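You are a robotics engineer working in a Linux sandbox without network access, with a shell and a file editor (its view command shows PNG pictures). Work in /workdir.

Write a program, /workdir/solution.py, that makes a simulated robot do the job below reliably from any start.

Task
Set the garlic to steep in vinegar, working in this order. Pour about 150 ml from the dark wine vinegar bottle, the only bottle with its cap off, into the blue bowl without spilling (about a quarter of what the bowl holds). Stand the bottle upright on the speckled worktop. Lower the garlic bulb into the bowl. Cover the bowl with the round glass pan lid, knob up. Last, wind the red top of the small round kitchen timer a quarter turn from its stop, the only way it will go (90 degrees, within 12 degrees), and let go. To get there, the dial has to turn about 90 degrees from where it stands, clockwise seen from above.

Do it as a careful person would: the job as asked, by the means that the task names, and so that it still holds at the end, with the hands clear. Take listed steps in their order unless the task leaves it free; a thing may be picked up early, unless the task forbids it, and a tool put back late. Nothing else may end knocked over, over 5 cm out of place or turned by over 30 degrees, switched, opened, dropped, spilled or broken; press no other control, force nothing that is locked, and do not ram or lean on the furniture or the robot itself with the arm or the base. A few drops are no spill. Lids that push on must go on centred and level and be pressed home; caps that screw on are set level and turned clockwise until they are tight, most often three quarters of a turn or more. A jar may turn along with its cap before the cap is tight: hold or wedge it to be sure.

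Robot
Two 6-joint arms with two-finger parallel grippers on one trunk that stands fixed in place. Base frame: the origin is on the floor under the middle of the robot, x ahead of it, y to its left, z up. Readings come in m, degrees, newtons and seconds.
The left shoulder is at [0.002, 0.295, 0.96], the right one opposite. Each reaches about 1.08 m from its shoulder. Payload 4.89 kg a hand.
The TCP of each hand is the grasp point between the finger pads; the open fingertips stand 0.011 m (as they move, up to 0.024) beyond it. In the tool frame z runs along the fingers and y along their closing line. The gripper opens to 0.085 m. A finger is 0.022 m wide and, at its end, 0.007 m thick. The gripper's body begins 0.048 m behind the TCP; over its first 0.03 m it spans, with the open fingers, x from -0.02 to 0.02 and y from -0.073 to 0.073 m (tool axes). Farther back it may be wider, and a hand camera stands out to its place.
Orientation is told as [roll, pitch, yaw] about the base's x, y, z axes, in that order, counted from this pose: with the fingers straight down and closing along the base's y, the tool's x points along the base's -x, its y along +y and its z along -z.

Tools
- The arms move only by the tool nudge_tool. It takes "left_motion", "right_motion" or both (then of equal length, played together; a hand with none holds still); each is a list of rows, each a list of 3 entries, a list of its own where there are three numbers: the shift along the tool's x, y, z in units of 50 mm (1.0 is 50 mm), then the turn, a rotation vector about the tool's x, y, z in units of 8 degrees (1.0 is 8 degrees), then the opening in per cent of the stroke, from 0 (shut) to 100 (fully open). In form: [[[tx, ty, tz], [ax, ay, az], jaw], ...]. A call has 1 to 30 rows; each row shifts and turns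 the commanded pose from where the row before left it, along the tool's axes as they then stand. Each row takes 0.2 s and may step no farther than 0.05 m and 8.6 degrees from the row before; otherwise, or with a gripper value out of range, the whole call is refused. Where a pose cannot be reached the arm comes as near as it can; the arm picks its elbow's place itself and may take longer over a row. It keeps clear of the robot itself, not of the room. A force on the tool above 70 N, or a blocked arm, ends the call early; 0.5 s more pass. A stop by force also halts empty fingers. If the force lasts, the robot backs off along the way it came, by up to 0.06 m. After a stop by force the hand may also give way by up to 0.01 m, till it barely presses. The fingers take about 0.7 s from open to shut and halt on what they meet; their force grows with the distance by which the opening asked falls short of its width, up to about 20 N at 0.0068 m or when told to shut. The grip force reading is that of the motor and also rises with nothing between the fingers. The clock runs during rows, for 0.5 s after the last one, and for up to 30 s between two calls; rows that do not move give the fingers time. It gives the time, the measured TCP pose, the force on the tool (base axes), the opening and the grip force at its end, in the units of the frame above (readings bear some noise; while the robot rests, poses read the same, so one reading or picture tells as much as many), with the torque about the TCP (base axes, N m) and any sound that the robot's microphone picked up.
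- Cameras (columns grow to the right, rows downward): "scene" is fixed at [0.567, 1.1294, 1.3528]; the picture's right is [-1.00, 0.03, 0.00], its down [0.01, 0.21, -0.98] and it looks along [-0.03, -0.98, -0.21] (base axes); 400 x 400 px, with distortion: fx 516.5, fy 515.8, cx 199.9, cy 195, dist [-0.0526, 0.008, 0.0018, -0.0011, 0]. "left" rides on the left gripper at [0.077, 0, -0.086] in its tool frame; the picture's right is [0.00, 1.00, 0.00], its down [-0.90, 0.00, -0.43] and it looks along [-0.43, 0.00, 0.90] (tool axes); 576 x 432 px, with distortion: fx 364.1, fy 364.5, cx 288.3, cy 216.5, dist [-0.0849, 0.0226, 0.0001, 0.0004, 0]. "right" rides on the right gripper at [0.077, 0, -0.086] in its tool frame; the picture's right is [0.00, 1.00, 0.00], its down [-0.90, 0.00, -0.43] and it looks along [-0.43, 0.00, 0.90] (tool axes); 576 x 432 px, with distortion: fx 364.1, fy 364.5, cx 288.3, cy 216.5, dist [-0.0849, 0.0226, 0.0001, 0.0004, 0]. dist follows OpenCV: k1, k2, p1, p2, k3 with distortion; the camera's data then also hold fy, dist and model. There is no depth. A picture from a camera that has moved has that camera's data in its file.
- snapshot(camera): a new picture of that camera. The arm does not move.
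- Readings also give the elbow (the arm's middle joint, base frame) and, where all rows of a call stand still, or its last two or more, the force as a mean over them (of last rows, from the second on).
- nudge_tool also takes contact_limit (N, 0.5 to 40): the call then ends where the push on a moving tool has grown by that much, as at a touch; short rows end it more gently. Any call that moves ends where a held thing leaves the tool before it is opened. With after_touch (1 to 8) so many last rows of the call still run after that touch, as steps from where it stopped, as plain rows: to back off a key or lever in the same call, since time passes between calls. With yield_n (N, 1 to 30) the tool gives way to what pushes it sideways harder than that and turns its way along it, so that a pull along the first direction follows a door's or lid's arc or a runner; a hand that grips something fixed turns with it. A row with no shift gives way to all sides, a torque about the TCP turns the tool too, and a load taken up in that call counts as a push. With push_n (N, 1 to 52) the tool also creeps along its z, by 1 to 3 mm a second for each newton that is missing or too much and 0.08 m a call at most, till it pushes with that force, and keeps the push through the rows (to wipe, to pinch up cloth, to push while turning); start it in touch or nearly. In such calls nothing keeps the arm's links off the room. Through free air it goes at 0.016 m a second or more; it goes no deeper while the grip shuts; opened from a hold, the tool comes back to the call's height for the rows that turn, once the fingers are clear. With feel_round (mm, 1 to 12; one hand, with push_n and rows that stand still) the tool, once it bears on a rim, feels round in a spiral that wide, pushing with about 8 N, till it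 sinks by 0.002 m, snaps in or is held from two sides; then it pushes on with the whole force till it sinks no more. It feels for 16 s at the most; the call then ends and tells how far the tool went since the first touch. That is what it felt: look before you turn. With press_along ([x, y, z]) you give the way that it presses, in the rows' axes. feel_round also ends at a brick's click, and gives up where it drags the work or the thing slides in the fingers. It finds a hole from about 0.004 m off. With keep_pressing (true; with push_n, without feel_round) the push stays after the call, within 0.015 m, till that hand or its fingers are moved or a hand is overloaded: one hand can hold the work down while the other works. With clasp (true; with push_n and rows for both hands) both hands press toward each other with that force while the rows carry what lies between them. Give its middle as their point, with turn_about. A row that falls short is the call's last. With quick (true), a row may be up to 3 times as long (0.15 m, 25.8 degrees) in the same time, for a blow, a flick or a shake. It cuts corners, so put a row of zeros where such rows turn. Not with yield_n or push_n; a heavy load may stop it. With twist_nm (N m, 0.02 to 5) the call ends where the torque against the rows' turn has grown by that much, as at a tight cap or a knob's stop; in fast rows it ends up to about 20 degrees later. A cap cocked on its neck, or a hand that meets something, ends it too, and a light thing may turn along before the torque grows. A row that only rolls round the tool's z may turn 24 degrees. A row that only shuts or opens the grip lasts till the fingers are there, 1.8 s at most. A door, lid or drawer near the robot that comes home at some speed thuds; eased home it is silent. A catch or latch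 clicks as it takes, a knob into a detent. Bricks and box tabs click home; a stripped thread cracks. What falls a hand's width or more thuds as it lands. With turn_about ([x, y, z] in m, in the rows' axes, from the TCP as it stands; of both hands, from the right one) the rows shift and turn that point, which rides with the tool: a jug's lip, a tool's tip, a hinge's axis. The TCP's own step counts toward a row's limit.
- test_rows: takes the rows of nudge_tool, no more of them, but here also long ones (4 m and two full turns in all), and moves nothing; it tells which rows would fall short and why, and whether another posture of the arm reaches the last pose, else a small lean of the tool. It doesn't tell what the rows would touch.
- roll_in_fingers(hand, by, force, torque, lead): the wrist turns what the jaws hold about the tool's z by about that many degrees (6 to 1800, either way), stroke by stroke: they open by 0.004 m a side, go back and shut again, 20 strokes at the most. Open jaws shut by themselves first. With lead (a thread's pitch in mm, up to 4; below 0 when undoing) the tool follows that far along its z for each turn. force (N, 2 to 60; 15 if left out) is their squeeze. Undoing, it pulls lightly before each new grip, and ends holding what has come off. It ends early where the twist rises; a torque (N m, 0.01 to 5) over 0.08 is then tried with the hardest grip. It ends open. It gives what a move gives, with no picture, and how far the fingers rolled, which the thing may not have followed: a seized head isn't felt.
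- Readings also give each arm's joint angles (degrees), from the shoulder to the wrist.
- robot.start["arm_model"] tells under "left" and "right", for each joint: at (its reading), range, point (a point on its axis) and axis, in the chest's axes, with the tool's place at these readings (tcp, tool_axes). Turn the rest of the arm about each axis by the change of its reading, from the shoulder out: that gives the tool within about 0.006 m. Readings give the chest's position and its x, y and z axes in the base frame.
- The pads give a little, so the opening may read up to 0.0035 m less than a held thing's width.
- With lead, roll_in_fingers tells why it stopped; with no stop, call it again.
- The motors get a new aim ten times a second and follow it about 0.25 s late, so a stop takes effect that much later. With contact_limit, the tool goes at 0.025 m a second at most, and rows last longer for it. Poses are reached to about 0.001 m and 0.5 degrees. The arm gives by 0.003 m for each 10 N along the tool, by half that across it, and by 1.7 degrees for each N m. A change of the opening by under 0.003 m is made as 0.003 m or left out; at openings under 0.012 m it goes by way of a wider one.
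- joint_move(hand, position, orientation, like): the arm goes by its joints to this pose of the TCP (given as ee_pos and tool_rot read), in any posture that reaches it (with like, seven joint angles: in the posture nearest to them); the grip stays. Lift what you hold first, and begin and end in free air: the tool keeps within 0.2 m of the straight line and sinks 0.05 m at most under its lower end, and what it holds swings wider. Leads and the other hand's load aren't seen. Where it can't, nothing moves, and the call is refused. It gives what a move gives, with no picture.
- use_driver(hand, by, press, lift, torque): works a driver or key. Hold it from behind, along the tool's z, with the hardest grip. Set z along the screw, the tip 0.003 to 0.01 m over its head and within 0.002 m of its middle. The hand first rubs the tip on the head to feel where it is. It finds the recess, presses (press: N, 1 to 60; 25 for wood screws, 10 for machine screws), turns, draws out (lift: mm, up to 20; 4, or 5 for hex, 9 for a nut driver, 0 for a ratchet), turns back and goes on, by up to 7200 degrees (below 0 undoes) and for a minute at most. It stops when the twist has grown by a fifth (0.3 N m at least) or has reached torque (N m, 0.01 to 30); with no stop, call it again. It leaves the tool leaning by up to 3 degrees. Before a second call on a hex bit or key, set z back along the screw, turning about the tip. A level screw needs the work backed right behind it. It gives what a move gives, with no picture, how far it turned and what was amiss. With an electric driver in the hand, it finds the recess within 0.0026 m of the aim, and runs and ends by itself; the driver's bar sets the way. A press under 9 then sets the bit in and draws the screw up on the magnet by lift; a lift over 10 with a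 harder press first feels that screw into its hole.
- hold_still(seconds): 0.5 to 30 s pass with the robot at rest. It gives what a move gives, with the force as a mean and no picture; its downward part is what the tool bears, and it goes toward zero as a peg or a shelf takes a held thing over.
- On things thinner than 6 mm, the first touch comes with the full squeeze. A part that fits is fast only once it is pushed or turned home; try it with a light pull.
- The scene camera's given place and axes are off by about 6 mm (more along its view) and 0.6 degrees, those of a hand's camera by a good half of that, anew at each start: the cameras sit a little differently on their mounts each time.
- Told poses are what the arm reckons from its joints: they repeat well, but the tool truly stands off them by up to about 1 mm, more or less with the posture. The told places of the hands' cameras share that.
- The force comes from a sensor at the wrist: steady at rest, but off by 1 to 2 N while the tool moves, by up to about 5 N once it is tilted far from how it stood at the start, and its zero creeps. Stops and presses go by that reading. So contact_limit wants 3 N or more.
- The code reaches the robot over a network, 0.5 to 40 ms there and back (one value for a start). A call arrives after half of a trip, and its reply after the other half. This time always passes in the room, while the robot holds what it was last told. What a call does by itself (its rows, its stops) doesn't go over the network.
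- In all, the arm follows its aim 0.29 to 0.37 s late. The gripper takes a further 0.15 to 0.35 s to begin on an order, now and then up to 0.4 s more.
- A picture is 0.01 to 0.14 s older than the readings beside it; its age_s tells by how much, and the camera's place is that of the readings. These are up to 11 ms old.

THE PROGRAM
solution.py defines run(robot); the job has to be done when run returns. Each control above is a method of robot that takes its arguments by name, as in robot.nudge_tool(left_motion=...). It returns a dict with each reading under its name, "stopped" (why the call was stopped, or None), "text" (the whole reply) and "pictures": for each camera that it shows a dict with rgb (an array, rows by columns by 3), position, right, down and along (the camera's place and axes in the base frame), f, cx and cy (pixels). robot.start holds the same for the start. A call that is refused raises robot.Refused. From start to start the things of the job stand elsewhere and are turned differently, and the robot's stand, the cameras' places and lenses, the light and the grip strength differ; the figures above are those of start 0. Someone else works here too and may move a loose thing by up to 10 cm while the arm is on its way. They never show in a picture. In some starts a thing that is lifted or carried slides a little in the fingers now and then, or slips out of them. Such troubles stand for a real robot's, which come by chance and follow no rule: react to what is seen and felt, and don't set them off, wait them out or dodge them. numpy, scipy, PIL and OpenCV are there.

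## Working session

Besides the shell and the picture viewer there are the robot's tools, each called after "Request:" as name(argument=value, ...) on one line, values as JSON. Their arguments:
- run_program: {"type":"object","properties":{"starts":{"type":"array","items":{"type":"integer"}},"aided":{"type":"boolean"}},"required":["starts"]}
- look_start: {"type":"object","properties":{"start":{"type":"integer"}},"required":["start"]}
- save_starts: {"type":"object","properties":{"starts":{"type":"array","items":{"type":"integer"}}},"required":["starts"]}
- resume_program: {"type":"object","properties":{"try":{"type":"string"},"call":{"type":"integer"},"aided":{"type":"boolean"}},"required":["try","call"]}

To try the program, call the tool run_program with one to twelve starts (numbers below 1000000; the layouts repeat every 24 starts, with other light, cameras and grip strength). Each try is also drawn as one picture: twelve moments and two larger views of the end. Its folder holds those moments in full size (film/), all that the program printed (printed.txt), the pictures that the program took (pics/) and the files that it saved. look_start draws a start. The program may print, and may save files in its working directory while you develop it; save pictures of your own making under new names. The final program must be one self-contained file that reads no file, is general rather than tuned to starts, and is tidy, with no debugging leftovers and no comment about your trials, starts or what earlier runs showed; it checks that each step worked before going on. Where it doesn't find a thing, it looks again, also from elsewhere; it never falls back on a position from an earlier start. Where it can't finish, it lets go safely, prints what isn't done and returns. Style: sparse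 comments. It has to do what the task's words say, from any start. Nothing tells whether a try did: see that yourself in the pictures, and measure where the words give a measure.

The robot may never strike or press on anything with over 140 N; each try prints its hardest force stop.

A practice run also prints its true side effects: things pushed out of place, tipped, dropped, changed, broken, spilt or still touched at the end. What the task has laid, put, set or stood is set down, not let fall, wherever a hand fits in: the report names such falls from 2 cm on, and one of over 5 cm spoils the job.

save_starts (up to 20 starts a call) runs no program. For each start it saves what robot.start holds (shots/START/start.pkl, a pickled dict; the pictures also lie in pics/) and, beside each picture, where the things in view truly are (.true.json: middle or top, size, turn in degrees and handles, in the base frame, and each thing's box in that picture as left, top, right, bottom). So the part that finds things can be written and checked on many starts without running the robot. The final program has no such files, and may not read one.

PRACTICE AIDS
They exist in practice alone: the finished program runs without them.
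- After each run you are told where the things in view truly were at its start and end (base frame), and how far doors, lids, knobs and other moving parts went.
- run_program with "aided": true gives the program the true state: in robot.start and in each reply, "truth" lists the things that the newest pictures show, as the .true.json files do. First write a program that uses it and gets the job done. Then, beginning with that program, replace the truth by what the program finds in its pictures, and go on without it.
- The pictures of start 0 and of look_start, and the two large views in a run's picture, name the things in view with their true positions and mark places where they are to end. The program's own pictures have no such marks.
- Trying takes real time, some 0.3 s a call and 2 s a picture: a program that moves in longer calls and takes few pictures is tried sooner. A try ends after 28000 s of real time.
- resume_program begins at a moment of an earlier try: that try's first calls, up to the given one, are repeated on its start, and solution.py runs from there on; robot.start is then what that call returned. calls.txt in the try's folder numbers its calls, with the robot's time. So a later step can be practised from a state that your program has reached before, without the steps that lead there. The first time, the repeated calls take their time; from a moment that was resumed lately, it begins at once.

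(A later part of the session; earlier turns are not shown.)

```bash
cd /workdir; cat dev/p2_find.py dev/p3_room.py
```

```text
# The things of the job

def front_arc(feet, radius, height, eye):
    facing = np.degrees(np.arctan2(eye[1] - feet[:, 1:2], eye[0] - feet[:, :1]))
    return feet[:, None] + radius * bearing(facing + np.linspace(-75, 75, 18)) + height * UP


def spheroid(feet, radius, half_height, height, eye):
    """The outline of a spheroid as seen from eye."""
    scale = np.array([radius, radius, half_height])
    centres = feet + height * UP
    sight = ((eye - centres) / scale)[:, None]
    distance = np.linalg.norm(sight, axis=-1, keepdims=True)
    across = np.cross(sight, [.01, 1, 0])
    across /= np.linalg.norm(across, axis=-1, keepdims=True)
    circle = bearing(np.arange(40) * 9)
    circle = circle[:, :1] * across + circle[:, 1:2] * np.cross(sight / distance, across)
    return centres[:, None] + scale * (circle * np.sqrt(1 - distance ** -2) + sight / distance ** 2)


def flanks(feet, heights, radii, eye):
    """The two sides of an upright round body as seen from eye."""
    sight = (eye - feet)[:, None]
    cosine = (radii + np.gradient(radii, heights) * (sight[..., 2] - heights)) / np.hypot(sight[..., 0], sight[..., 1])
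    spread = np.arccos(np.where(abs(cosine) < .9, cosine, np.nan))
    facing = np.arctan2(sight[..., 1], sight[..., 0])
    return [feet[:, None] + radii[:, None] * bearing(np.degrees(facing + side * spread)) + heights[:, None] * UP
            for side in (-1, 1)]


class Thing:
    """A round thing: its radius by height, its looks, and the middle of its foot once it is found."""

    name = heights = radii = foot = None
    sure = .5
    doubt = 0.

    def outline(self, feet, eye):
        raise NotImplementedError

    def tint(self, view, feet):
        raise NotImplementedError

    def likeness(self, views, feet, sigma):
        """For each foot, how well edges follow the thing's outline and how well its colour fits."""
        edge, tint, seen = np.zeros((3, len(feet)))
        for view in views:
            middles = feet + self.heights[-1] / 3 * UP
            u, v = view.project(middles)
            shown = np.flatnonzero((abs(u - view.lens[0, 2]) < 330) & (abs(v - view.lens[1, 2]) < 260))
            for part in np.array_split(shown, len(shown) // 2000 + 1) if len(shown) else ():
                zoom = np.clip(np.round(.7 / np.linalg.norm(middles[part] - view.position, axis=1).mean()) / 2, 1, 2)
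                curves = self.outline(feet[part], view.position)
                agree = np.hstack([view.follows(curve, sigma * zoom) for curve in curves])
                share = np.isfinite(agree).mean(1)
                colours = self.tint(view, feet[part])
                edge[part] += np.nan_to_num(agree).mean(1)
                tint[part] += share * np.nansum(colours, 1) / (np.isfinite(colours).sum(1) + 1e-3)
                seen[part] += share
        return edge / (seen + .25 * len(views) ** .5), tint / (seen + 1e-3)

    def best_fit(self, views, feet):
        """The foot near one of these places that fits the views best, and how well."""
        edge, tint = self.likeness(views, feet, 2.)
        rough = edge * tint
        fits = []
        for _ in range(3):
            foot = feet[rough.argmax()]
            rough[np.linalg.norm(feet - foot, axis=1) < .015] = -1
            for step, sigma in ((.0015, 1.2), (.0004, .8)):
                near = patch(foot, 3.5 * step, step)
                edge, tint = self.likeness(views, near, sigma)
                foot = near[edge.argmax()]
            fits.append((edge.max() * tint[edge.argmax()], foot))
        return max(fits, key=lambda fit: fit[0])

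    def shell(self):
        """Points on its surface, from the middle of its foot."""
        heights = np.linspace(0, self.heights[-1], max(5, int(self.heights[-1] / .018)))
        radii = np.interp(heights, self.heights, self.radii)
        return np.vstack([ring(np.zeros(3), r, h, 6 + int(r * 220)) for r, h in zip(radii, heights)])

    def gap(self, points, foot=None):
        """The distance of points from the thing, below zero inside it."""
        offset = points - (self.foot if foot is None else foot)
        aside = np.hypot(offset[..., 0], offset[..., 1]) - np.interp(offset[..., 2], self.heights, self.radii) - self.doubt
        above = offset[..., 2] - self.heights[-1]
        return np.hypot(np.maximum(aside, 0), np.maximum(above, 0)) + np.minimum(np.maximum(aside, above), 0)


class Bottle(Thing):
    name, sure = 'bottle', .25
    heights, radii = (0, .113, .15, .17, .22, .253), (.039, .039, .0275, .029, .013, .013)
    dark_to = .2

    def outline(self, feet, eye):
        heights = np.arange(.006, self.dark_to, .005)
        radii = np.interp(heights, (0, .03, .085, .118, .152, .172, .2), (.036, .039, .039, .0365, .0248, .0264, .017))
        arcs = ((.035, .005), (.035, .005), (.038, .032), (.038, .117), (.038, .117), (.027, .171))
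        return flanks(feet, heights, radii, eye) + [front_arc(feet, r, h, eye) for r, h in arcs if h < self.dark_to]

    def tint(self, view, feet):
        unlabelled = np.hstack([front_arc(feet, r, h, view.position) for r, h in ((.032, .016), (.028, .124))])
        return view.sample(ramp(view.colour.mean(2), -.4, -.9), unlabelled)


class Bowl(Thing):
    name = 'bowl'
    heights, radii = (0, .03, .068), (.045, .066, .075)
    inner_heights = (.011, .011, .0222, .0266, .0334, .0408, .062)
    inner_radii = (.02, .0343, .0479, .0535, .0589, .0626, .07)

    def outline(self, feet, eye):
        return [ring(feet, .0725, .070, 72)]

    def tint(self, view, feet):
        blue = ramp(view.colour[..., 2] - view.colour[..., 0], .2, .5)
        wall = np.nan_to_num(view.sample(blue, ring(feet, .074, .062))).mean(1, keepdims=True)
        return .5 + .5 * ramp(wall, 0, .15)

    def contents(self, view, empty, empty_foot):
        """The millilitres in the bowl, from how far up its wall it is darker than in a view of it empty."""
        lengths = np.r_[0, np.cumsum(np.hypot(np.diff(self.inner_heights), np.diff(self.inner_radii)))]
        marks = np.arange(0, lengths[-1], .0002)
        heights, radii = (np.interp(marks, lengths, values) for values in (self.inner_heights, self.inner_radii))
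        volumes = np.r_[0, np.cumsum(1e6 * np.pi * radii[1:] ** 2 * np.diff(heights))]
        away = np.degrees(np.arctan2(*(self.foot - view.position)[1::-1]))
        wall = self.foot + radii[:, None] * bearing(away + np.linspace(-100, 100, 41))[:, None] + heights[:, None] * UP
        change = view.sample(view.grey, wall) - empty.sample(empty.grey, wall - self.foot + empty_foot)
        change = np.nan_to_num(change - np.nanmedian(change[:, -50:]))
        wet = np.cumsum(np.clip(-change - .5, -.3, .3), axis=1).argmax(1)
        return volumes[int(np.median(wet))]


class Lid(Thing):
    name = 'lid'
    heights, radii = (0, .012, .036, .04, .058), (.09, .09, .045, .022, .022)

    def outline(self, feet, eye):
        return [ring(feet, .079, .0105), ring(feet, .09, .009), spheroid(feet, .02, .006, .054, eye)]

    def tint(self, view, feet):
        return np.ones((len(feet), 1))


class Garlic(Thing):
    name, sure = 'garlic', .24
    heights, radii = (0, .02, .04, .056), (.02, .028, .02, .006)

    def outline(self, feet, eye):
        return [spheroid(feet, .0272, .022, .02, eye)]

    def tint(self, view, feet):
        red, green, blue = np.moveaxis(view.colour, -1, 0)
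        pink = ramp(red + blue - 2 * green, -.04, .06) * ramp(green, -1.1, -.7) * ramp(red - green, .4, .25)
        return view.sample(pink, np.concatenate([ring(feet, radius, .022, 10) for radius in (.008, .017)], 1))


class Timer(Thing):
    name = 'timer'
    heights, radii = (0, .057), (.033, .032)

    def outline(self, feet, eye):
        return [spheroid(feet, .0302, .005, .052, eye)]

    def tint(self, view, feet):
        red = ramp(view.colour[..., 0] - view.colour[..., 1], .4, .8)
        return view.sample(red, np.concatenate([ring(feet, radius, .055, 10) for radius in (.01, .022)], 1))

    def unrolled(self, view, image, heights):
        """The side that faces the camera, by whole degrees of bearing and height."""
        facing = bearing(np.arange(360.))
        sight = at(view.position - self.foot, 0.)
        side = view.sample(image, self.foot + .031 * facing[:, None] + np.multiply.outer(heights, UP))
        side[facing @ sight < .031 + .3 * (np.linalg.norm(sight) - .031)] = np.nan
        return side

    def pointer(self, views):
        """The bearing of the red mark on the base, if it can be seen."""
        best = (.12, None)
        for view in views:
            red = np.mean(self.unrolled(view, view.colour[..., 0] - view.colour[..., 1], np.linspace(.022, .03, 5)), 1)
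            stands_out = np.nan_to_num(red - (np.roll(red, 8) + np.roll(red, -8)) / 2)
            best = max(best, (stands_out.max(), int(stands_out.argmax())), key=lambda mark: mark[0])
        return best[1]

    def slip(self, before, after):
        """By how many degrees the scale has stayed behind the hand between two views from its grip."""
        first, second = (self.unrolled(before, view.grey - blur(view.grey, 4), np.linspace(.036, .045, 10))
                         for view in (before, after))
        slips = np.arange(-10, 61)
        pairs = [np.array([np.roll(first, slip, 0), second]).reshape(2, -1) for slip in slips]
        pairs = [pair[:, np.isfinite(pair).all(0)] for pair in pairs]
        alike = np.array([np.corrcoef(pair)[0, 1] if pair.shape[1] > 300 else 0 for pair in pairs])
        return slips[alike.argmax()] if alike.max() > max(.6, alike[slips == 0] + .1) else 0


# The room

ROOMY = .02


class Room:
    """The space over the worktop that the cameras have seen to be free."""

    CELL, LAYER, LAYERS = 3, .012, 32
    # Wall cupboards hang this far over the worktop and this far back from its edge.
    HEADROOM, CUPBOARD_SETBACK = .645, .24

    def __init__(self, views, top, things):
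        self.top = top
        shown = bare_cells(views, top)
        self.bare = shown.sum(0) > 2
        rows, columns = np.nonzero(cv2.morphologyEx(self.bare.astype(np.uint8), cv2.MORPH_OPEN, disc(12)))
        front, left = int(np.percentile(rows, .3)), int(np.percentile(columns, 99.7))
        self.front = MAP_CORNER[0] + front / 1000
        self.worktop = np.zeros(MAP_CELLS, bool)
        self.worktop[front:, :left] = True
        solid = self.worktop & ~cv2.morphologyEx(shown.max(0), cv2.MORPH_OPEN, disc(3)).astype(bool)
        solid[:front + 12] = solid[:, left - 12:] = False
        cells = at(map_points(), top)
        for thing in things:
            covered = np.linalg.norm(cells - thing.foot, axis=-1) < max(thing.radii) + .005
            self.bare |= covered
            solid &= ~covered
        self.bare &= self.worktop
        layers = []
        for height in np.arange(self.LAYERS) * self.LAYER:
            for view, mask in zip(views, shown):
                solid &= ~self.seen_through(view, mask, height)
            layer = cv2.morphologyEx(solid.astype(np.uint8), cv2.MORPH_OPEN, disc(4 + int(6 * ramp(height, .03, .1))))
            layers.append(cv2.dilate(cv2.morphologyEx(layer, cv2.MORPH_CLOSE, disc(5)), disc(3))[::self.CELL, ::self.CELL])
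        solid = np.dstack(layers[:1] + layers[:-1]) > 0
        spacing = (self.CELL / 1000, self.CELL / 1000, self.LAYER)
        self.distance = (ndimage.distance_transform_edt(~solid, spacing)
                         - ndimage.distance_transform_edt(solid, spacing)).astype(np.float32)

    def seen_through(self, view, mask, height):
        """The cells at this height behind which the view shows bare worktop."""
        eye = view.position[2] - self.top
        if height > eye - .03:
            return np.zeros(MAP_CELLS, bool)
        scale = eye / (eye - height)
        row, column = (view.position[:2] - MAP_CORNER) * 1000 * (1 - scale)
        spread = np.array([[scale, 0, column], [0, scale, row]])
        return cv2.warpAffine(mask, spread, MAP_CELLS[::-1], flags=cv2.INTER_NEAREST | cv2.WARP_INVERSE_MAP) > 0

    def bare_places(self, radius):
        """Places where a round foot stands wholly on bare worktop."""
        foot = disc(int(radius * 1000) + 6).astype(np.float32)
        bare = cv2.filter2D(self.bare.astype(np.float32), -1, foot / foot.sum()) > .85
        within = cv2.erode(self.worktop.astype(np.uint8), foot.astype(np.uint8)) > 0
        within &= np.roll(within, 30, 0)
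        return at(map_points(12)[(bare & within)[::12, ::12]], self.top)

    def gap(self, points):
        """The distance of points from all but the things of the job."""
        index = (points - at(MAP_CORNER, self.top)) / (self.CELL / 1000, self.CELL / 1000, self.LAYER)
        gap = ndimage.map_coordinates(self.distance, np.moveaxis(index, -1, 0), order=1, mode='nearest')
        height = points[..., 2] - self.top
        cupboards = np.maximum(self.HEADROOM - height, self.front + self.CUPBOARD_SETBACK - points[..., 0])
        return np.minimum.reduce([np.maximum(gap, height - self.LAYER * self.LAYERS), height + ROOMY, cupboards])
```

```bash
cd /workdir; cat dev/p4_arm.py dev/p5_plan.py
```

```text
# The arms

UPRIGHT_WRIST = np.array([0., 0, 90, 90, 90, 0])
FLIPPED_WRIST = np.array([0., 0, 90, -20, -70, 0])
STROKE = .085
TOOL_DOWN = np.diag([-1., 1., -1.])
CAMERA_PLACE, CAMERA_SIGHT = np.array([.077, 0, -.086]), np.array([-.43, 0, .9])

Held = collections.namedtuple('Held', 'thing foot axes width')


def hand_shape(opening):
    """Spheres (x, y, z, radius) in tool axes that cover the hand."""
    half = opening / 2
    tip = np.interp(opening, (.04, .052, .066, .085), (.023, .021, .018, .011))
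    finger = [(tip, .008), (0, .008), (-.018, .008), (-.032, .02), (-.047, .031), (-.065, .028), (-.09, .067 - half)]
    spheres = [(x, side * (half + out), z, 0) for z, out in finger for x in (-.012, 0, .012) for side in (-1, 1)]
    spheres += [(0, 0, z, .04) for z in np.arange(-.105, -.29, -.025)]
    spheres += [(0, 0, -.07, .025), (.08, 0, -.095, .024), (.05, 0, -.1, .02), (-.04, 0, -.097, .024)]
    return np.array(spheres)


class Arm:
    def __init__(self, robot, readings, side):
        self.robot, self.readings, self.side = robot, readings, side
        model = robot.start['arm_model'][side]
        self.moving = np.ptp(model['range'], axis=1) > 0
        self.zero, self.range, self.points, self.spins = (
            np.array(model[key], float)[self.moving] for key in ('at', 'range', 'point', 'axis'))
        self.spins /= np.linalg.norm(self.spins, axis=1, keepdims=True)
        self.points += robot.start['chest position']
        self.tool = np.add(model['tcp'], robot.start['chest position']), np.transpose(model['tool_axes'])
        self.mount = np.zeros(6)
        self.jaw = STROKE
        self.held = None

    def reading(self, name):
        return np.array(self.readings[f'{self.side}_{name}'], float)

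    @property
    def position(self):
        return self.reading('ee_pos')

    @property
    def axes(self):
        return Rotation.from_euler('xyz', self.reading('tool_rot'), degrees=True).as_matrix() @ TOOL_DOWN

    @property
    def joints(self):
        return self.reading('joint angles')[self.moving]

    def forward(self, joints):
        """The tool's positions and axes, and the joints' points and axes, for rows of joint angles."""
        rotation, shift = np.tile(np.eye(3), (len(joints), 1, 1)), np.zeros((len(joints), 3))
        points, spins = [], []
        for angles, point, spin in zip(np.radians(joints - self.zero).T, self.points, self.spins):
            points.append(rotation @ point + shift)
            spins.append(rotation @ spin)
            rotation = rotation @ turn(angles[:, None] * spin)
            shift = points[-1] - rotation @ point
        return rotation @ self.tool[0] + shift, rotation @ self.tool[1], np.stack(points, 1), np.stack(spins, 1)

    def solve(self, positions, axes, like):
        """Joint angles for rows of poses in a posture like this one, and which of them the arm can take."""
        joints = np.array(np.broadcast_to(like, (len(positions), 6)))
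        for _ in range(40):
            tool, tool_axes, points, spins = self.forward(joints)
            error = np.hstack([positions - tool, .3 * np.cross(tool_axes[..., 2], axes[..., 2])])
            motion = np.concatenate([np.cross(spins, tool[:, None] - points),
                                     .3 * np.cross(tool_axes[:, None, :, 2], np.cross(spins, tool_axes[:, None, :, 2]))], 2)
            motion = motion[:, :5]
            step = np.linalg.solve(motion @ motion.swapaxes(1, 2) + 1e-4 * np.eye(5), motion @ error[..., None])[..., 0]
            joints[:, :5] += np.degrees(step / np.maximum(1, abs(step).max(1, keepdims=True) / .25))
            if abs(error).max() < 1e-4:
                break
        roll = np.degrees((tool_axes @ turn_between(tool_axes, axes)[..., None])[..., 0] * spins[:, 5]).sum(1)
        joints[:, 5] = (joints[:, 5] + roll + 180) % 360 - 180
        bend = joints[:, 4] * np.sign(np.asarray(like)[..., 4])
        within = ((joints > self.range[:, 0] + 8) & (joints < self.range[:, 1] - 8)).all(1)
        return joints, within & (abs(error).max(1) < 1e-3) & (bend > 22) & (bend < 142) & (joints[:, 2] > 18)

    def shape(self, opening=None):
        """Spheres in tool axes that cover the hand and what it holds."""
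        if not self.held:
            return hand_shape(opening or self.jaw)
        return holding_shape(self.held)

    def spheres(self, joints, shape):
        """Centres and radii of the spheres that cover a shape at the tool, the wrist and the forearm."""
        tool, axes, points, _ = self.forward(joints)
        links = np.stack([points[:, 4], points[:, 3], (points[:, 2] + 3 * points[:, 3]) / 4], 1)
        return np.hstack([tool[:, None] + shape[:, :3] @ axes.swapaxes(1, 2), links]), np.r_[shape[:, 3], [.05] * 3]

    def look(self):
        return View(self.robot.snapshot(camera=self.side)['pictures'][self.side], self.side, self.reading('opening'), self.mount)

    def call(self, tool, **arguments):
        self.readings.update(getattr(self.robot, tool)(**arguments))
        if self.held and self.reading('opening') < self.held.width - .012:
            name, self.held = self.held.thing.name, None
            raise Setback(f'the {name} slipped out')
        if self.held:
            self.held.thing.foot = self.position + self.axes @ self.held.foot
        return self.readings['stopped']

    def rows(self, positions, axes, **options):
        """Go through these poses, one to a row; tells why the arm stopped early, if it did."""
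        before = np.vstack([self.position, positions[:-1]]), np.concatenate([[self.axes], axes[:-1]])
        shifts = np.einsum('nij,ni->nj', before[1], positions - before[0]) / .05
        turns = np.degrees(turn_between(before[1], axes)) / 8
        rows = [[shift.tolist(), spin.tolist(), 100 * self.jaw / STROKE] for shift, spin in zip(shifts, turns)]
        return self.call('nudge_tool', **{f'{self.side}_motion': rows}, **options)

    def follow(self, positions, axes, stride=.036, swing=7., **options):
        """Go along a path with a gentle start and end; tells whether a touch that was asked for ended it."""
        positions, axes = np.vstack([self.position, positions]), np.concatenate([[self.axes], axes])
        effort = np.maximum(np.linalg.norm(np.diff(positions, axis=0), axis=1) / stride,
                            np.degrees(np.linalg.norm(turn_between(axes[:-1], axes[1:]), axis=1)) / swing)
        effort = np.r_[0, np.cumsum(effort + 1e-6)]
        turning = Slerp(effort, Rotation.from_matrix(axes))
        ends = np.linspace(0, effort[-1], int(effort[-1] // 25) + 2)
        for first, last in zip(ends, ends[1:]):
            count = int(last - first) + (3 if last - first > 2 else 2)
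            speed = np.minimum(1, np.minimum(np.arange(1, count + 1), np.arange(count, 0, -1)) / 3)
            marks = np.minimum(first + (last - first) * np.r_[np.cumsum(speed) / speed.sum(), 1], last)
            along = np.column_stack([np.interp(marks, effort, values) for values in positions.T])
            stopped = self.rows(along, turning(marks).as_matrix(), **options)
            if stopped and options.get('contact_limit'):
                return True
            if stopped or np.linalg.norm(self.position - along[-1]) > .012:
                raise Setback(f'the {self.side} arm was held up: {stopped or "out of reach"}')
        return False

    def go(self, position, axes=None, **options):
        return self.follow(np.array([position], float), [self.axes if axes is None else axes], **options)

    def grip(self, opening):
        self.jaw = opening
        self.rows(self.position[None], self.axes[None])

    def change_posture(self, position, axes, like):
        joints = np.zeros(len(self.moving))
        joints[self.moving] = self.solve(np.array([position]), axes[None], like)[0][0]
        angles = Rotation.from_matrix(axes @ TOOL_DOWN).as_euler('xyz', degrees=True)
        self.call('joint_move', hand=self.side, position=list(position), orientation=angles.tolist(), like=joints.tolist())
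        self.call('hold_still', seconds=.5)


def holding_shape(held):
    shell = held.foot + held.thing.shell() @ held.axes.T
    return np.vstack([hand_shape(held.width), np.pad(shell, ((0, 0), (0, 1)))])


# Planning

Reaches = collections.namedtuple('Reaches', 'positions axes ways joints gaps')
Reach = collections.namedtuple('Reach', 'position axes way joints gap')
GARLIC_OPENING, LID_OPENING, TIMER_OPENING = .066, .062, .076


def shortfall(gap):
    return (np.maximum(ROOMY - gap, 0) / ROOMY) ** 2


def best_reach(reaches, dislike=0.):
    best = np.argmin(shortfall(reaches.gaps) + dislike)
    if reaches.gaps[best] < -ROOMY:
        raise Setback('there is no room for the hand')
    return Reach(*(values[best] for values in reaches))


class Planner:
    """Chooses poses and paths that keep clear of the room, the things and the other arm."""

    def __init__(self, room, things, arms):
        self.room, self.things, self.arms = room, things, arms

    def gaps(self, arm, joints, shape, ignore=()):
        """The least clearance at each set of joint angles."""
        centres, radii = arm.spheres(joints.reshape(-1, 6), shape)
        gap = self.room.gap(centres)
        for thing in self.things:
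            if thing not in ignore and not (arm.held and arm.held.thing is thing):
                gap = np.minimum(gap, thing.gap(centres))
        gap = (gap - radii).min(1)
        other, = (each for each in self.arms if each is not arm)
        (others,), other_radii = other.spheres(other.joints[None], np.array([[0, 0, -.06, .08], [0, 0, -.2, .05]]))
        for centre, radius in zip(others, other_radii):
            gap = np.minimum(gap, (np.linalg.norm(centres - centre, axis=-1) - radii).min(1) - radius)
        return gap.reshape(joints.shape[:-1])

    def sweeps(self, arm, positions, axes, shape, like, ignore=()):
        """Joint angles along short paths (path, pose, ...) and each path's least clearance."""
        joints, able = arm.solve(positions.reshape(-1, 3), axes.reshape(-1, 3, 3), like)
        joints = joints.reshape(len(positions), -1, 6)
        able = able.reshape(len(positions), -1).all(1) & (abs(np.diff(joints, axis=1)) < 60).all((1, 2))
        gaps = np.full(len(positions), -1.)
        if able.any():
            gaps[able] = self.gaps(arm, joints[able], shape, ignore).min(1)
        return joints, gaps

    def reaches(self, arm, positions, axes, ways, shape, like, ignore=()):
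        """Straight moves that end at these poses; a way leads from the pose back to where its move begins."""
        ways = np.broadcast_to(ways, positions.shape)
        line = positions[:, None] + ways[:, None] * np.array([1, .7, .45, .25, .1, 0])[:, None]
        joints, gaps = self.sweeps(arm, line, np.repeat(axes[:, None], 6, 1), shape, like, ignore)
        return Reaches(positions, axes, ways, joints, gaps)

    def route(self, arm, goal):
        """Poses that lead to these joint angles by a short way with room to spare."""
        start = arm.solve(arm.position[None], arm.axes[None], arm.joints)[0][0]
        stages = start + np.outer([0, 0, .5, 1, 1], goal - start)
        places, axes = arm.forward(stages)[:2]
        detours = np.vstack([np.zeros(3), ring(np.zeros(3), .05, 0, 8), ring(np.zeros(3), .11, 0, 8)])
        heights, detour = choices(self.room.top + np.array([0, .15, .2, .25, .29, .33]), range(len(detours)))
        corners = np.tile(places, (len(heights), 1, 1))
        corners[:, 2, :2] = (places[0, :2] + places[4, :2]) / 2 + detours[detour, :2]
        corners[:, 1:4, 2] = np.maximum(corners[:, 1:4, 2], heights[:, None])
        joints, able = arm.solve(corners.reshape(-1, 3), np.tile(axes, (len(heights), 1, 1)),
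                                 np.tile(stages, (len(heights), 1)))
        joints, able = joints.reshape(-1, 5, 6), able.reshape(-1, 5)[:, 1:4].all(1)
        joints = np.concatenate([[start + np.outer(np.linspace(0, 1, 5), goal - start)],
                                 joints[able & (abs(joints - stages) < 90).all((1, 2))]])
        marks = np.r_[np.linspace(0, 1, 5)[:-1], np.linspace(1, 3, 27)[:-1], np.linspace(3, 4, 5)]
        weights = np.array([np.interp(marks, range(5), unit) for unit in np.eye(5)]).T
        paths = weights @ joints
        tool = arm.forward(paths.reshape(-1, 6))[0].reshape(len(paths), -1, 3)
        steps = np.linalg.norm(np.diff(tool, axis=1), axis=2)
        gaps = self.gaps(arm, paths, arm.shape())
        travel = steps + abs(np.diff(paths[..., 5], axis=1)) / 600
        cost = (travel * 25 * shortfall(gaps[:, 1:] - .008) + steps).sum(1)
        best = cost.argmin()
        DBG('route', arm.side, len(paths), 'gap', gaps[best].min().round(4), 'ends', gaps[best][[0, -1]].round(4), 'len', steps[best].sum().round(2), 'zmax', tool[best, :, 2].max().round(3))
        if gaps[best].min() < min(gaps[best, 0], gaps[best, -1], 0) - .02:
            raise Setback(f'there is no free way for the {arm.side} hand')
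        return arm.forward(paths[best, 1:])[:2]

    def vantage(self, arm, target, views):
        """Joint angles from which the camera has a new view of a place; the hand keeps its tilt."""
        yaw, distance, side = choices(np.radians(np.arange(-60, 61, 15)), (.27, .32, .37, .42), (-.06, 0, .06))
        axes = turn(np.outer(yaw, UP)) @ arm.axes
        eyes = target - distance[:, None] * (axes @ CAMERA_SIGHT) + side[:, None] * axes[..., 1] - .03 * axes[..., 0]
        positions = eyes - axes @ CAMERA_PLACE
        joints, gaps = self.sweeps(arm, positions[:, None], axes[:, None], arm.shape(), arm.joints)
        sight = eyes[:, None] + (target + .03 * UP - eyes)[:, None] * np.linspace(0, 1, 20)[:, None]
        cost = 4 * shortfall(gaps - .01) + 3 * (self.room.gap(sight) < 0).mean(1) + distance + .1 * abs(yaw)
        cost += abs(joints[:, 0, 5] - arm.joints[5]) > 120
        for view in views:
            cost += ramp(np.linalg.norm(eyes - view.position, axis=1), .14, 0)
        if gaps[cost.argmin()] < 0:
            raise Setback('there is no place to look from')
        return joints[cost.argmin(), 0]

    def bottle_grips(self, arm, bottle):
        heading = np.arange(-70., 11, 5)
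        axes = aim(heading, 20, 0)
        positions = bottle.foot + .096 * UP - .002 * bearing(heading)
        reaches = self.reaches(arm, positions, axes, -.11 * axes[..., 2], hand_shape(STROKE), FLIPPED_WRIST, [bottle])
        return best_reach(reaches, abs(heading + 25) / 400)

    def pour_poses(self, arm, bowl, heading, lift, aside, tilts):
        """Tool poses that tip the held bottle to the right of the heading, with its lip over the bowl."""
        tilts = np.asarray(tilts, float)
        ahead, spout = bearing(heading), bearing(heading - 90)
        upright = arm.held.axes.T
        upright = turn(UP * (np.radians(heading) - np.arctan2(upright[1, 2], upright[0, 2]))) @ upright
        tipping = turn(np.outer(np.radians(tilts), ahead))
        axes = tipping @ upright
        lips = axes @ arm.held.foot + tipping @ (arm.held.thing.heights[-1] * UP + .012 * spout)
        shape = arm.shape()
        lowest = (axes[:, 2] @ shape[:, :3].T - shape[:, 3]).min(1)
        early = ramp(tilts, 50, 0)
        positions = bowl.foot + aside * ahead - np.outer(.015 + .12 * early, spout) - lips
        return at(positions, bowl.foot[2] + bowl.heights[-1] + lift + .02 * early - lowest), axes

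    def pour(self, arm, bowl):
        """The poses by tilt of the best way to pour, and the joint angles at which it begins."""
        heading, lift, aside = choices(np.arange(-55., -4, 5), (-.02, -.01, 0, .01, .025, .04, .06), (0, -.012))
        tilts = np.arange(0, 101, 10)
        poses = [self.pour_poses(arm, bowl, *option, tilts) for option in zip(heading, lift, aside)]
        joints, gaps = self.sweeps(arm, *map(np.array, zip(*poses)), arm.shape(), FLIPPED_WRIST)
        best = np.argmin(shortfall(gaps) + 8 * lift + 8 * abs(aside) + abs(heading + 25) / 400)
        DBG('pour plan', heading[best], lift[best], aside[best], 'gap', gaps[best].round(4), joints[best, [0, 8]].round(0))
        if gaps[best] < -ROOMY:
            raise Setback('there is no room to pour')
        return functools.partial(self.pour_poses, arm, bowl, heading[best], lift[best], aside[best]), joints[best, 0]

    def watch(self, arm, bowl):
        """Joint angles from which the camera looks into the bowl while the other hand pours."""
        back, right = choices((.09, .11, .13), (.07, .05))
        positions = bowl.foot + np.column_stack([-back, -right, np.full(len(back), .295)])
        axes = np.tile(aim(15, 90), (len(back), 1, 1))
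        joints, gaps = self.sweeps(arm, positions[:, None], axes[:, None], arm.shape(), UPRIGHT_WRIST)
        return joints[np.argmin(shortfall(gaps) + back - right), 0]

    def garlic_reaches(self, arm, foot, dips, distance, ignore):
        heading, dip, roll = choices(np.arange(-90, 61, 10), dips, np.arange(0, 360, 10))
        axes = aim(heading, dip, roll)
        level = abs(axes[:, 2, 1]) < .2
        axes = axes[level]
        positions = foot + .022 * UP - .009 * axes[..., 2]
        reaches = self.reaches(arm, positions, axes, -distance * axes[..., 2], hand_shape(GARLIC_OPENING), UPRIGHT_WRIST, ignore)
        return reaches, abs(dip[level] - 75) / 300 + abs(reaches.joints[:, 0, 5]) / 2000 + abs(axes[:, 2, 1]) / 2

    def garlic_grips(self, arm, garlic, ignore=()):
        return self.garlic_reaches(arm, garlic.foot, (45, 52, 60, 68, 76, 84), .12, [garlic, *ignore])

    def garlic_drops(self, arm, garlic, bowl, ignore=()):
        return self.garlic_reaches(arm, bowl.foot + .008 * UP, (70, 77, 84), .125, [garlic, bowl, *ignore])

    def lid_reaches(self, arm, lid, foot, dip, lift, ignore):
        axes = aim(np.arange(-120., 91, 10), dip)
        held = Held(lid, -axes[0].T @ (.052 * UP - .008 * axes[0, :, 2]), axes[0].T, LID_OPENING)
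        ways = lift * UP if lift else -.11 * axes[..., 2]
        shape = holding_shape(held) if lift else hand_shape(LID_OPENING)
        reaches = self.reaches(arm, foot - axes @ held.foot, axes, ways, shape, UPRIGHT_WRIST, [lid, *ignore])
        return reaches, abs(reaches.joints[:, 0, 5]) / 2000

    def lid_dip(self, arm, lid, bowl, ignore=()):
        """The steepest hand that can both take the lid and put it on the bowl."""
        def cost(dip):
            take = self.lid_reaches(arm, lid, lid.foot, dip, 0, [bowl, *ignore])[0]
            put = self.lid_reaches(arm, lid, bowl.foot + bowl.heights[-1] * UP, dip, .04, [bowl, *ignore])[0]
            return shortfall(take.gaps.max()) + shortfall(put.gaps.max()) - dip / 200
        return min((80, 72, 64), key=cost)

    def carries(self, arm, foot, like, ignore=(), leeway=0.):
        """Moves that lower the held thing, level, onto a place; the hand may point any way."""
        shifts = patch(np.zeros(3), leeway + 1e-6, .002)
        yaw, shift = choices(np.radians(np.arange(-180, 180, 10)), range(len(shifts)))
        axes = turn(np.outer(yaw, UP)) @ arm.held.axes.T
        reaches = self.reaches(arm, foot + shifts[shift] - axes @ arm.held.foot, axes, .04 * UP, arm.shape(), like, ignore)
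        return reaches, abs(reaches.joints[:, 0] - arm.joints).max(1) / 1000 + 70 * np.linalg.norm(shifts[shift], axis=1)

    def bottle_stand(self, arm, bottle, bowl, garlic, lid, home):
        """Where to stand the bottle: on bare worktop and out of the way of the later steps."""
        places = self.room.bare_places(max(bottle.radii))
        shell = places[:, None] + bottle.shell()
        gap = self.room.gap(shell)
        for thing in self.things:
            if thing is not bottle:
                gap = np.minimum(gap, thing.gap(shell))
        usable = (gap.min(1) > .003) & (apart(places, home) < .35)
        places, cost = places[usable], shortfall(gap.min(1)[usable]) + .3 * apart(places[usable], home)
        rim = bowl.foot + bowl.heights[-1] * UP
        dip = self.lid_dip(arm, lid, bowl, [bottle])
        later = [(*self.garlic_grips(arm, garlic), GARLIC_OPENING), (*self.garlic_drops(arm, garlic, bowl), GARLIC_OPENING),
                 (*self.lid_reaches(arm, lid, lid.foot, dip, 0, []), LID_OPENING),
                 (*self.lid_reaches(arm, lid, rim, dip, .04, [bowl]), LID_OPENING)]
        for reaches, dislike, opening in later:
            good = np.argsort(shortfall(reaches.gaps) + dislike)[:120]
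            centres, radii = arm.spheres(reaches.joints[good].reshape(-1, 6), hand_shape(opening))
            for index, place in enumerate(places):
                gaps = (bottle.gap(centres, place) - radii).reshape(len(good), -1).min(1)
                cost[index] += 2 * (shortfall(np.minimum(gaps, reaches.gaps[good])) + .3 * shortfall(gaps) + dislike[good]).min()
        passing = apart(places[:, None], np.linspace(lid.foot, rim, 12)) - max(lid.radii) - max(bottle.radii)
        cost += shortfall(passing[:, 0]) + shortfall(passing[:, -1]) + .3 * ramp(passing.min(1), ROOMY, 0)
        options = []
        for index in np.argsort(cost)[:25]:
            reaches, dislike = self.carries(arm, places[index], FLIPPED_WRIST)
            leaving = self.reaches(arm, reaches.positions, reaches.axes, -.11 * reaches.axes[..., 2], hand_shape(STROKE), FLIPPED_WRIST)
            reaches = reaches._replace(gaps=np.minimum(reaches.gaps, leaving.gaps))
            options.append((cost[index] + (shortfall(reaches.gaps) + dislike).min(), index, reaches, dislike))
        if not options:
            raise Setback('there is no bare place for the bottle')
        DBG('stand', len(places), places[min(options)[1]], 'cost', round(min(options)[0], 2), 'best before reach', cost.min().round(2))
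        return best_reach(*min(options)[2:])

    def timer_grips(self, arm, timer, angle):
        """A grip on the dial from which the hand can turn it by this angle."""
        heading = np.arange(-60., 151, 10)
        axes = aim(heading, 90)
        positions = np.tile(timer.foot + .061 * UP, (len(axes), 1))
        shape = hand_shape(TIMER_OPENING)
        reaches = self.reaches(arm, positions, axes, .08 * UP, shape, UPRIGHT_WRIST, [timer])
        turning = np.stack([aim(heading - angle * part, 90) for part in np.linspace(0, 1, 7)], 1)
        gaps = self.sweeps(arm, np.repeat(positions[:, None], 7, 1), turning, shape, UPRIGHT_WRIST, [timer])[1]
        return best_reach(reaches._replace(gaps=np.minimum(reaches.gaps, gaps)), abs(heading - angle / 2) / 300)
```

```bash
cd /workdir; cat dev/p6_job.py; cat dev/t.py
```

```text
# The job

MILLILITRES = 150
WIND_DEGREES = 91

# Tool poses as position, heading, dip and roll.
LEFT_REST = (.48, .3, 1.28), 0, 90, 180
LEFT_REST_FLIPPED = (.55, .25, 1.26), -25, 25, 0
RIGHT_REST = (.4, -.4, 1.29), 0, 90, 180
RIGHT_TOUR = [((.47, -.2, 1.27), 35, 90, 180), ((.46, -.27, 1.25), 10, 68, 150), ((.46, -.36, 1.27), 0, 90, 180),
              ((.44, -.46, 1.27), -10, 90, 180), ((.42, -.36, 1.26), -40, 90, 180)]
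LEFT_TOUR = [((.6, .2, 1.26), -50, 90, 180), ((.52, 0, 1.26), 0, 90, 180), ((.66, .06, 1.27), -30, 70, 90),
             ((.72, .06, 1.27), -60, 55, 0), ((.6, .15, 1.27), -30, 70, 90)]
LEFT_TOUR_FLIPPED = [LEFT_REST_FLIPPED, ((.55, .03, 1.24), -12, 22, 0)]


def pose(position, *angles):
    return np.array(position), aim(*angles)


class Job:
    def __init__(self, robot):
        readings = dict(robot.start)
        self.arms = self.left, self.right = Arm(robot, readings, 'left'), Arm(robot, readings, 'right')
        self.things = self.bottle, self.bowl, self.garlic, self.lid, self.timer = Bottle(), Bowl(), Garlic(), Lid(), Timer()
        self.plan = self.top = self.empty_bowl = None
        self.taken_from = {}
        self.poured = self.wound = 0.

    # Looking

    def tour(self, arm, stops, shift):
        views = []
        for position, *angles in stops:
            arm.go(*pose(np.add(position, shift), *angles))
            views.append(arm.look())
        return views

    def survey(self):
        """Find the worktop, the free space and the five things."""
        views = []
        self.left.go(*pose(*LEFT_REST))
        for shift in ((0, 0, 0), (-.04, .04, .01), (-.03, -.04, .01)):
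            self.set_wrist(flipped=False)
            views += self.tour(self.right, RIGHT_TOUR, shift)
            self.right.go(*pose(*RIGHT_REST))
            upright = self.tour(self.left, LEFT_TOUR, shift)
            self.left.go(*pose(*LEFT_REST))
            self.set_wrist(flipped=True)
            views += upright + self.tour(self.left, LEFT_TOUR_FLIPPED, shift)
            self.top, mounts = calibrate(views, self.top or worktop_height(*upright[:2]))
            for arm in self.arms:
                arm.mount = mounts[arm.side]
            everywhere = at(map_points(5).reshape(-1, 2), self.top)
            for thing in self.things:
                score, foot = thing.best_fit(views, self.places_for(thing, everywhere))
                DBG('survey', thing.name, round(score, 2), foot, truth=thing)
                if score > thing.sure:
                    thing.foot = foot
            missing = [thing.name for thing in self.things if thing.foot is None]
            if not missing:
                self.plan = Planner(Room(views, self.top, self.things), self.things, self.arms)
                DBG('room', self.top, mounts, room=self.plan.room)
                return
            self.left.go(*pose(*LEFT_REST_FLIPPED))
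        raise Trouble('not found: ' + ', '.join(missing))

    def places_for(self, thing, places):
        """Those of the places that no other thing takes up."""
        for other in self.things:
            if other is not thing and other.foot is not None and abs(other.foot[2] - places[0, 2]) < .005:
                places = places[apart(places, other.foot) > min(other.radii[0], thing.radii[0])]
        return places

    def spot(self, thing, views, reach=.12):
        """Where near its last place the views show a thing, or None."""
        feet = self.places_for(thing, patch(thing.foot, reach, .004))
        if thing.foot[2] > self.top + .005:
            feet = np.vstack([feet, self.places_for(thing, patch(at(thing.foot, self.top), reach + .05, .004))])
        score, foot = thing.best_fit(views, feet)
        DBG('spot', thing.name, len(views), round(score, 2), foot, 'moved', (1e3 * apart(foot, thing.foot)).round(1), truth=thing)
        return foot if score > thing.sure else None

    def search(self, arm, thing):
        """Look for a thing from several places."""
        views = []
        thing.doubt = .06
        try:
            while len(views) < 6:
                self.travel(arm, self.plan.vantage(arm, thing.foot, views))
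                views.append(arm.look())
                foot = self.spot(thing, views[-4:], .06 + .05 * len(views)) if len(views) > 1 else None
                if foot is not None:
                    thing.foot = foot
                    return
        finally:
            thing.doubt = 0.
        raise Setback(f'the {thing.name} cannot be found')

    def close_in(self, arm, thing, choose):
        """Go to the start of a chosen reach, see that the thing is still there, and line up on it."""
        settled = False
        for _ in range(5):
            reach, before = choose(), thing.foot
            self.travel(arm, reach.joints[0])
            foot = self.spot(thing, [arm.look()])
            if foot is None and settled:
                return reach
            if foot is not None and np.linalg.norm(foot - before) < .008:
                thing.foot = foot
                reach = reach._replace(position=reach.position + foot - before)
                arm.go(reach.position + reach.way, reach.axes)
                return reach
            self.search(arm, thing)
            settled = np.linalg.norm(thing.foot - before) < .005
        raise Setback(f'the {thing.name} does not stay in place')

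    # Moving

    def travel(self, arm, joints):
        pace = dict(stride=.024, swing=5.) if arm.held else {}
        arm.follow(*self.plan.route(arm, joints), **pace)

    def rest(self, arm):
        flipped = arm.joints[4] < 0
        position, axes = pose(*(RIGHT_REST if arm is self.right else LEFT_REST_FLIPPED if flipped else LEFT_REST))
        if np.linalg.norm(arm.position - position) > .01:
            self.travel(arm, arm.solve(position[None], axes[None], FLIPPED_WRIST if flipped else UPRIGHT_WRIST)[0][0])

    def set_wrist(self, flipped):
        """The left wrist is flipped to grip from the side and upright to grip from above."""
        if (self.left.joints[4] < 0) != flipped:
            if self.plan:
                self.rest(self.left)
            self.left.change_posture(*pose(*(LEFT_REST_FLIPPED if flipped else LEFT_REST)),
                                     FLIPPED_WRIST if flipped else UPRIGHT_WRIST)

    def grasp(self, arm, thing, choose, opening, widths):
        """Close the fingers on a thing; gives the reach by which they came."""
        arm.jaw = opening
        reach = self.close_in(arm, thing, choose)
        DBG('grasp', thing.name, 'gap', round(reach.gap, 4), 'q', reach.joints[-1].round(0), truth=thing)
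        if arm.go(reach.position, reach.axes, stride=.006, contact_limit=6) and np.linalg.norm(arm.position - reach.position) > .004:
            arm.go(reach.position + reach.way, stride=.015)
            raise Setback(f'the hand met something on its way to the {thing.name}')
        arm.grip(0.)
        DBG('  opening', arm.reading('opening'), 'F', arm.reading('contact_force'), 'off', 1e3 * (arm.position - reach.position))
        if not widths[0] < arm.reading('opening') < widths[1]:
            arm.grip(opening)
            arm.go(reach.position + reach.way, stride=.015)
            raise Setback(f'the fingers missed the {thing.name}')
        return reach

    def pick_up(self, thing, choose, opening, widths):
        arm = self.left
        reach = self.grasp(arm, thing, choose, opening, widths)
        arm.held = Held(thing, arm.axes.T @ (thing.foot - arm.position), arm.axes.T, arm.reading('opening'))
        self.taken_from[thing] = thing.foot
        arm.go(arm.position + .012 * UP, stride=.006)
        DBG('  lifted', arm.reading('opening'), 'F', arm.reading('contact_force'), 'M', arm.reading('moment'), truth=thing)
        return reach

    def set_down(self, reach, opening, early):
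        """Lower the held thing till it bears, let go and draw back."""
        arm, thing = self.left, self.left.held.thing
        if np.linalg.norm(reach.way) > .05:
            arm.go(reach.position + .03 * UP, reach.axes, stride=.015)
        touched = arm.go(reach.position - .014 * UP, reach.axes, stride=.003, contact_limit=4)
        above = arm.position[2] - reach.position[2]
        DBG('set down', thing.name, touched, 'above', round(above, 4), 'F', arm.reading('contact_force'))
        if not touched or above > early:
            arm.go(reach.position + reach.way, stride=.015)
            raise Setback(f'the {thing.name} did not come to rest where it should')
        arm.held = None
        thing.foot = at(thing.foot, thing.foot[2] - above)
        arm.grip(opening)
        arm.go(arm.position - .11 * arm.axes[:, 2], stride=.015)

    # The steps

    def holds(self, thing):
        return self.left.held is not None and self.left.held.thing is thing

    def take_bottle(self):
        if not self.holds(self.bottle):
            self.pick_up(self.bottle, lambda: self.plan.bottle_grips(self.left, self.bottle), STROKE, (.07, .082))

    def watch_bowl(self):
        """Bring the right camera over the bowl; gives its view."""
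        for _ in range(4):
            self.travel(self.right, self.plan.watch(self.right, self.bowl))
            view = self.right.look()
            foot = self.spot(self.bowl, [view])
            if foot is not None and apart(foot, self.bowl.foot) < .008:
                self.bowl.foot = foot
                return view
            self.search(self.right, self.bowl)
        raise Setback('the bowl does not stay in place')

    def pour(self):
        arm = self.left
        if self.poured > .85 * MILLILITRES:
            return
        self.watch_bowl()
        self.take_bottle()
        for _ in range(4):
            place = self.bowl.foot
            poses, joints = self.plan.pour(arm, self.bowl)
            self.travel(arm, joints)
            view = self.watch_bowl()
            if apart(self.bowl.foot, place) < .008:
                break
        else:
            raise Setback('the bowl does not stay in place')
        if self.poured == 0:
            self.empty_bowl = view, self.bowl.foot
        tilt = 60.
        try:
            arm.follow(*poses(np.linspace(0, tilt, 21)[1:]), stride=.015, swing=3.5)
            tilt = self.dose(poses, tilt)
        finally:
            if arm.held:
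                tilt = np.degrees(np.arccos((arm.axes @ arm.held.axes)[2, 2]))
                arm.rows(*poses(np.maximum(tilt - np.array([2, 5, 8, 11, 13, 14, 14, 14]), 0)))
                arm.follow(*poses(np.linspace(max(tilt - 14, 0), 0, 21)[1:]), stride=.015, swing=3.5)
        self.poured = self.bowl.contents(self.right.look(), *self.empty_bowl)
        DBG('poured', self.poured, 'F', arm.reading('contact_force'))
        if self.poured < .85 * MILLILITRES:
            raise Setback('too little was poured')

    def dose(self, poses, tilt):
        """Tip the bottle by the level seen in the bowl till enough is in it."""
        arm, time = self.left, self.left.readings['time']
        while tilt < 105:
            view = self.right.look()
            score, foot = self.bowl.best_fit([view], patch(self.bowl.foot, .012, .004))
            if score < .7 * self.bowl.sure or apart(foot, self.bowl.foot) > .008:
                raise Setback('the bowl has left its place')
            level = self.bowl.contents(view, *self.empty_bowl)
            flow = max(level - self.poured, 0) / max(arm.readings['time'] - time, .5)
            self.poured, time = level, arm.readings['time']
            DBG('  tilt', round(tilt, 1), 'ml', round(level, 1), 'flow', round(flow, 1), 't', time, 'rim', round(score, 2))
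            if level + flow > MILLILITRES:
                return
            wanted = np.clip((MILLILITRES - level) / 5, 5, 12)
            tilt += 1.5 if level < 2 else np.clip(.08 * (wanted - flow), -1, .8)
            if arm.rows(*poses([tilt])):
                raise Setback('the hand met something while pouring')
        raise Trouble('the bottle has run dry')

    def stand_bottle(self):
        arm, bottle = self.left, self.bottle
        self.rest(self.right)
        if self.holds(bottle):
            reach = self.plan.bottle_stand(arm, bottle, self.bowl, self.garlic, self.lid, self.taken_from[bottle])
            self.travel(arm, reach.joints[0])
            self.set_down(reach, STROKE, .03)
            bottle.foot = at(bottle.foot, self.top)
        foot = self.spot(bottle, [arm.look()])
        if foot is None or apart(foot, bottle.foot) > .01:
            self.search(arm, bottle)
        else:
            bottle.foot = foot

    def add_garlic(self):
        arm, garlic, bowl = self.left, self.garlic, self.bowl
        self.set_wrist(flipped=False)
        if not self.holds(garlic) and apart(garlic.foot, bowl.foot) > .05:
            reach = self.pick_up(garlic, lambda: best_reach(*self.plan.garlic_grips(arm, garlic)), GARLIC_OPENING, (.036, .063))
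            arm.go(reach.position + .7 * reach.way + .006 * UP, stride=.015)
        if self.holds(garlic):
            reach = self.close_in(arm, bowl, lambda: best_reach(*self.plan.garlic_drops(arm, garlic, bowl)))
            self.set_down(reach, arm.held.width + .014, .022)
        garlic.foot = bowl.foot + .008 * UP
        foot = self.spot(garlic, [arm.look()], .04)
        DBG('garlic in bowl', foot)

    def cover_bowl(self):
        arm, lid, bowl = self.left, self.lid, self.bowl

        def grips():
            dip = self.plan.lid_dip(arm, lid, bowl)
            return best_reach(*self.plan.lid_reaches(arm, lid, lid.foot, dip, 0, [bowl]))

        def covers():
            return best_reach(*self.plan.carries(arm, bowl.foot + bowl.heights[-1] * UP, UPRIGHT_WRIST, [bowl, self.garlic], .004))

        if not self.holds(lid):
            self.pick_up(lid, grips, LID_OPENING, (.03, .047))
            arm.go(arm.position + .02 * UP, stride=.01)
        self.set_down(self.close_in(arm, bowl, covers), LID_OPENING, .02)
        lid.foot = at(lid.foot, self.top + bowl.heights[-1])
        foot = self.spot(lid, [arm.look()])
        if foot is None:
            self.search(arm, lid)
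        else:
            lid.foot = foot
        if np.linalg.norm(lid.foot - bowl.foot - bowl.heights[-1] * UP) > .01:
            raise Setback('the lid does not sit on the bowl')

    def wind_timer(self):
        arm, timer = self.right, self.timer
        self.rest(self.left)
        angle = WIND_DEGREES - self.wound
        reach = self.grasp(arm, timer, lambda: self.plan.timer_grips(arm, timer, angle), TIMER_OPENING, (.055, .067))
        gripped, start = arm.look(), arm.axes
        steps = np.radians(np.linspace(0, -angle, int(abs(angle) / 5) + 2))[1:]
        axes = turn(np.outer(np.r_[steps, steps[-1]], UP)) @ start
        stopped = arm.rows(np.tile(arm.position, (len(axes), 1)), axes, push_n=6)
        turned = -np.degrees(start @ turn_between(start, arm.axes))[2]
        slip = timer.slip(gripped, arm.look())
        DBG('wound', stopped, turned, slip, timer.pointer([gripped]), 'F', arm.reading('contact_force'), 'M', arm.reading('moment'), truth=timer)
        self.wound += turned - slip
        arm.grip(TIMER_OPENING)
        arm.go(reach.position + reach.way, stride=.015)
        if abs(self.wound - WIND_DEGREES) > 6:
            raise Setback('the dial did not follow the hand')

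    def clear_hands(self):
        for arm in self.arms:
            self.rest(arm)

    def recover(self):
        """After a setback, an empty hand opens and rises."""
        arm = self.left
        if not arm.held and arm.jaw == 0:
            thing = min(self.taken_from, key=lambda each: np.linalg.norm(each.foot - arm.position))
            thing.foot = at(thing.foot, self.top)
            arm.grip(STROKE if thing is self.bottle else GARLIC_OPENING)
            arm.go(arm.position - .08 * arm.axes[:, 2], stride=.015)
            self.search(arm, thing)

    def attempt(self, step):
        for tries_left in range(5, -1, -1):
            try:
                self.recover()
                return step()
            except Setback as setback:
                print(f'{step.__name__}: {setback}')
                if not tries_left:
                    raise

    def let_go(self):
        """Put back what is held and raise the hands."""
        arm = self.left
        if arm.held:
            like = FLIPPED_WRIST if arm.joints[4] < 0 else UPRIGHT_WRIST
            reach = best_reach(*self.plan.carries(arm, self.taken_from[arm.held.thing], like))
            self.travel(arm, reach.joints[0])
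            self.set_down(reach, min(arm.held.width + .02, STROKE), .04)
        if self.plan:
            self.clear_hands()


def run(robot):
    job = Job(robot)
    steps = [('find the things', job.survey), ('pour the vinegar', job.pour), ('stand the bottle', job.stand_bottle),
             ('lower the garlic into the bowl', job.add_garlic), ('cover the bowl', job.cover_bowl),
             ('wind the timer', job.wind_timer), ('clear the hands', job.clear_hands)]
    for index, (_, step) in enumerate(steps):
        try:
            job.attempt(step)
        except (Trouble, robot.Refused) as trouble:
            print(f'Stopped: {trouble}. Not done: ' + ', '.join(name for name, _ in steps[index:]))
            try:
                job.let_go()
            except (Trouble, robot.Refused) as trouble:
                print(f'Could not clear the hands: {trouble}')
            return
    print(f'Done: about {job.poured:.0f} ml poured, timer wound by {job.wound:.0f} degrees')
import pickle,glob,os,sys,time
ns={'DBG':print}
def lib():
    for f in sorted(glob.glob('/workdir/dev/p[0-9]_*.py')): exec(compile(open(f).read(),f,'exec'),ns)
    return ns
globals().update(lib())
np.set_printoptions(precision=4,suppress=True,linewidth=160)
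SUR=['La','Lb','Lt','Lc','Ld','Ra','Rb','Rc']
def load(d,names=None):
    V={};T={}
    for f in sorted(glob.glob(d+'/*.pkl'),key=os.path.getmtime):
        n=os.path.basename(f)[:-4]
        if n=='cal' or (names and n not in names): continue
        p=pickle.load(open(f,'rb')); s=p['state']
        h=min(('left','right'),key=lambda h:np.linalg.norm(np.array(s[h+'_ee_pos'])-p['position']))
        V[n]=View(p,h,s[h+'_opening'],np.zeros(6)); V[n].state=s
        V[n].truth={t['name']:t for t in p['truth'] or []}
        for k,t in V[n].truth.items(): T.setdefault(k,t)
    return V,T
def loadcal(d,fresh=False):
    V,T=load(d)
    if fresh or not os.path.exists(d+'/cal.pkl'):
        top=worktop_height(V['La'],V['Lb']); print('top0',top)
        top,m=calibrate([V[n] for n in SUR if n in V],top)
        bare=bare_cells([V[n] for n in SUR if n in V],top)
        pickle.dump((top,m,bare,{n:(V[n].position,V[n].axes) for n in SUR if n in V}),open(d+'/cal.pkl','wb'))
    top,m,bare,own=pickle.load(open(d+'/cal.pkl','rb'))
    for v in V.values(): v.mount(m[v.hand])
    for n,(p,a) in own.items(): V[n].position,V[n].axes=p,a
    return V,T,top,m,bare
def save(im,f='/workdir/dev/m.png'): cv2.imwrite(f,np.ascontiguousarray(np.nan_to_num(im).clip(0,255).astype(np.uint8)[...,::-1]))
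def tile(ims,c):
    ims=list(ims)
    while len(ims)%c: ims.append(ims[0]*0)
    return np.vstack([np.hstack(ims[i:i+c]) for i in range(0,len(ims),c)])
RUNS=sorted(glob.glob('/workdir/runs/007_*'))
import re
NMS={'bottle':'wine vinegar bottle','bowl':'cereal bowl','lid':'saucepan lid','garlic':'garlic bulb','timer':'dial'}
def logviews(d,want=None):
    """{call number: View} of a dev run, with .truth (latest), .state; plus top."""
    txt=open(d+'/printed.txt').read(); l=[x for x in txt.split('\n') if '] room ' in x][0]
    top=float(l.split()[2]); m=eval(l[l.index('{'):],{'array':np.array})
    start,log=pickle.load(open(d+'/log.pk','rb')); st=dict(start); T={}; V={}
    for i,(n,k,o) in enumerate(log,1):
        for t in o.get('truth') or []: T[t['name']]=t
        if n=='snapshot':
            if want is None or i in want:
                h=k['camera']; V[i]=v=View(o['pictures'][h],h,st[h+'_opening'],m[h]); v.truth=dict(T); v.state=dict(st)
        else: st.update(o)
    return V,top
def spots(d,name):
    return [(int(x[1:x.index(']')]),np.array(re.findall(r'-?\d+\.\d*',x.split('[')[2].split(']')[0]),float)) for x in open(d+'/printed.txt') if f'] spot {name} ' in x]
def draw(v,curves,k=1):
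    im=cv2.resize(255*(v.rgb/255)**.7,None,fx=k,fy=k,interpolation=cv2.INTER_CUBIC)
    for c in curves:
        for a,b in zip(*v.project(c.reshape(-1,3))):
            if np.isfinite(a+b) and abs(a)<1000: cv2.circle(im,(int((a+.5)*k),int((b+.5)*k)),1,(0,255,0),-1)
    return im
```

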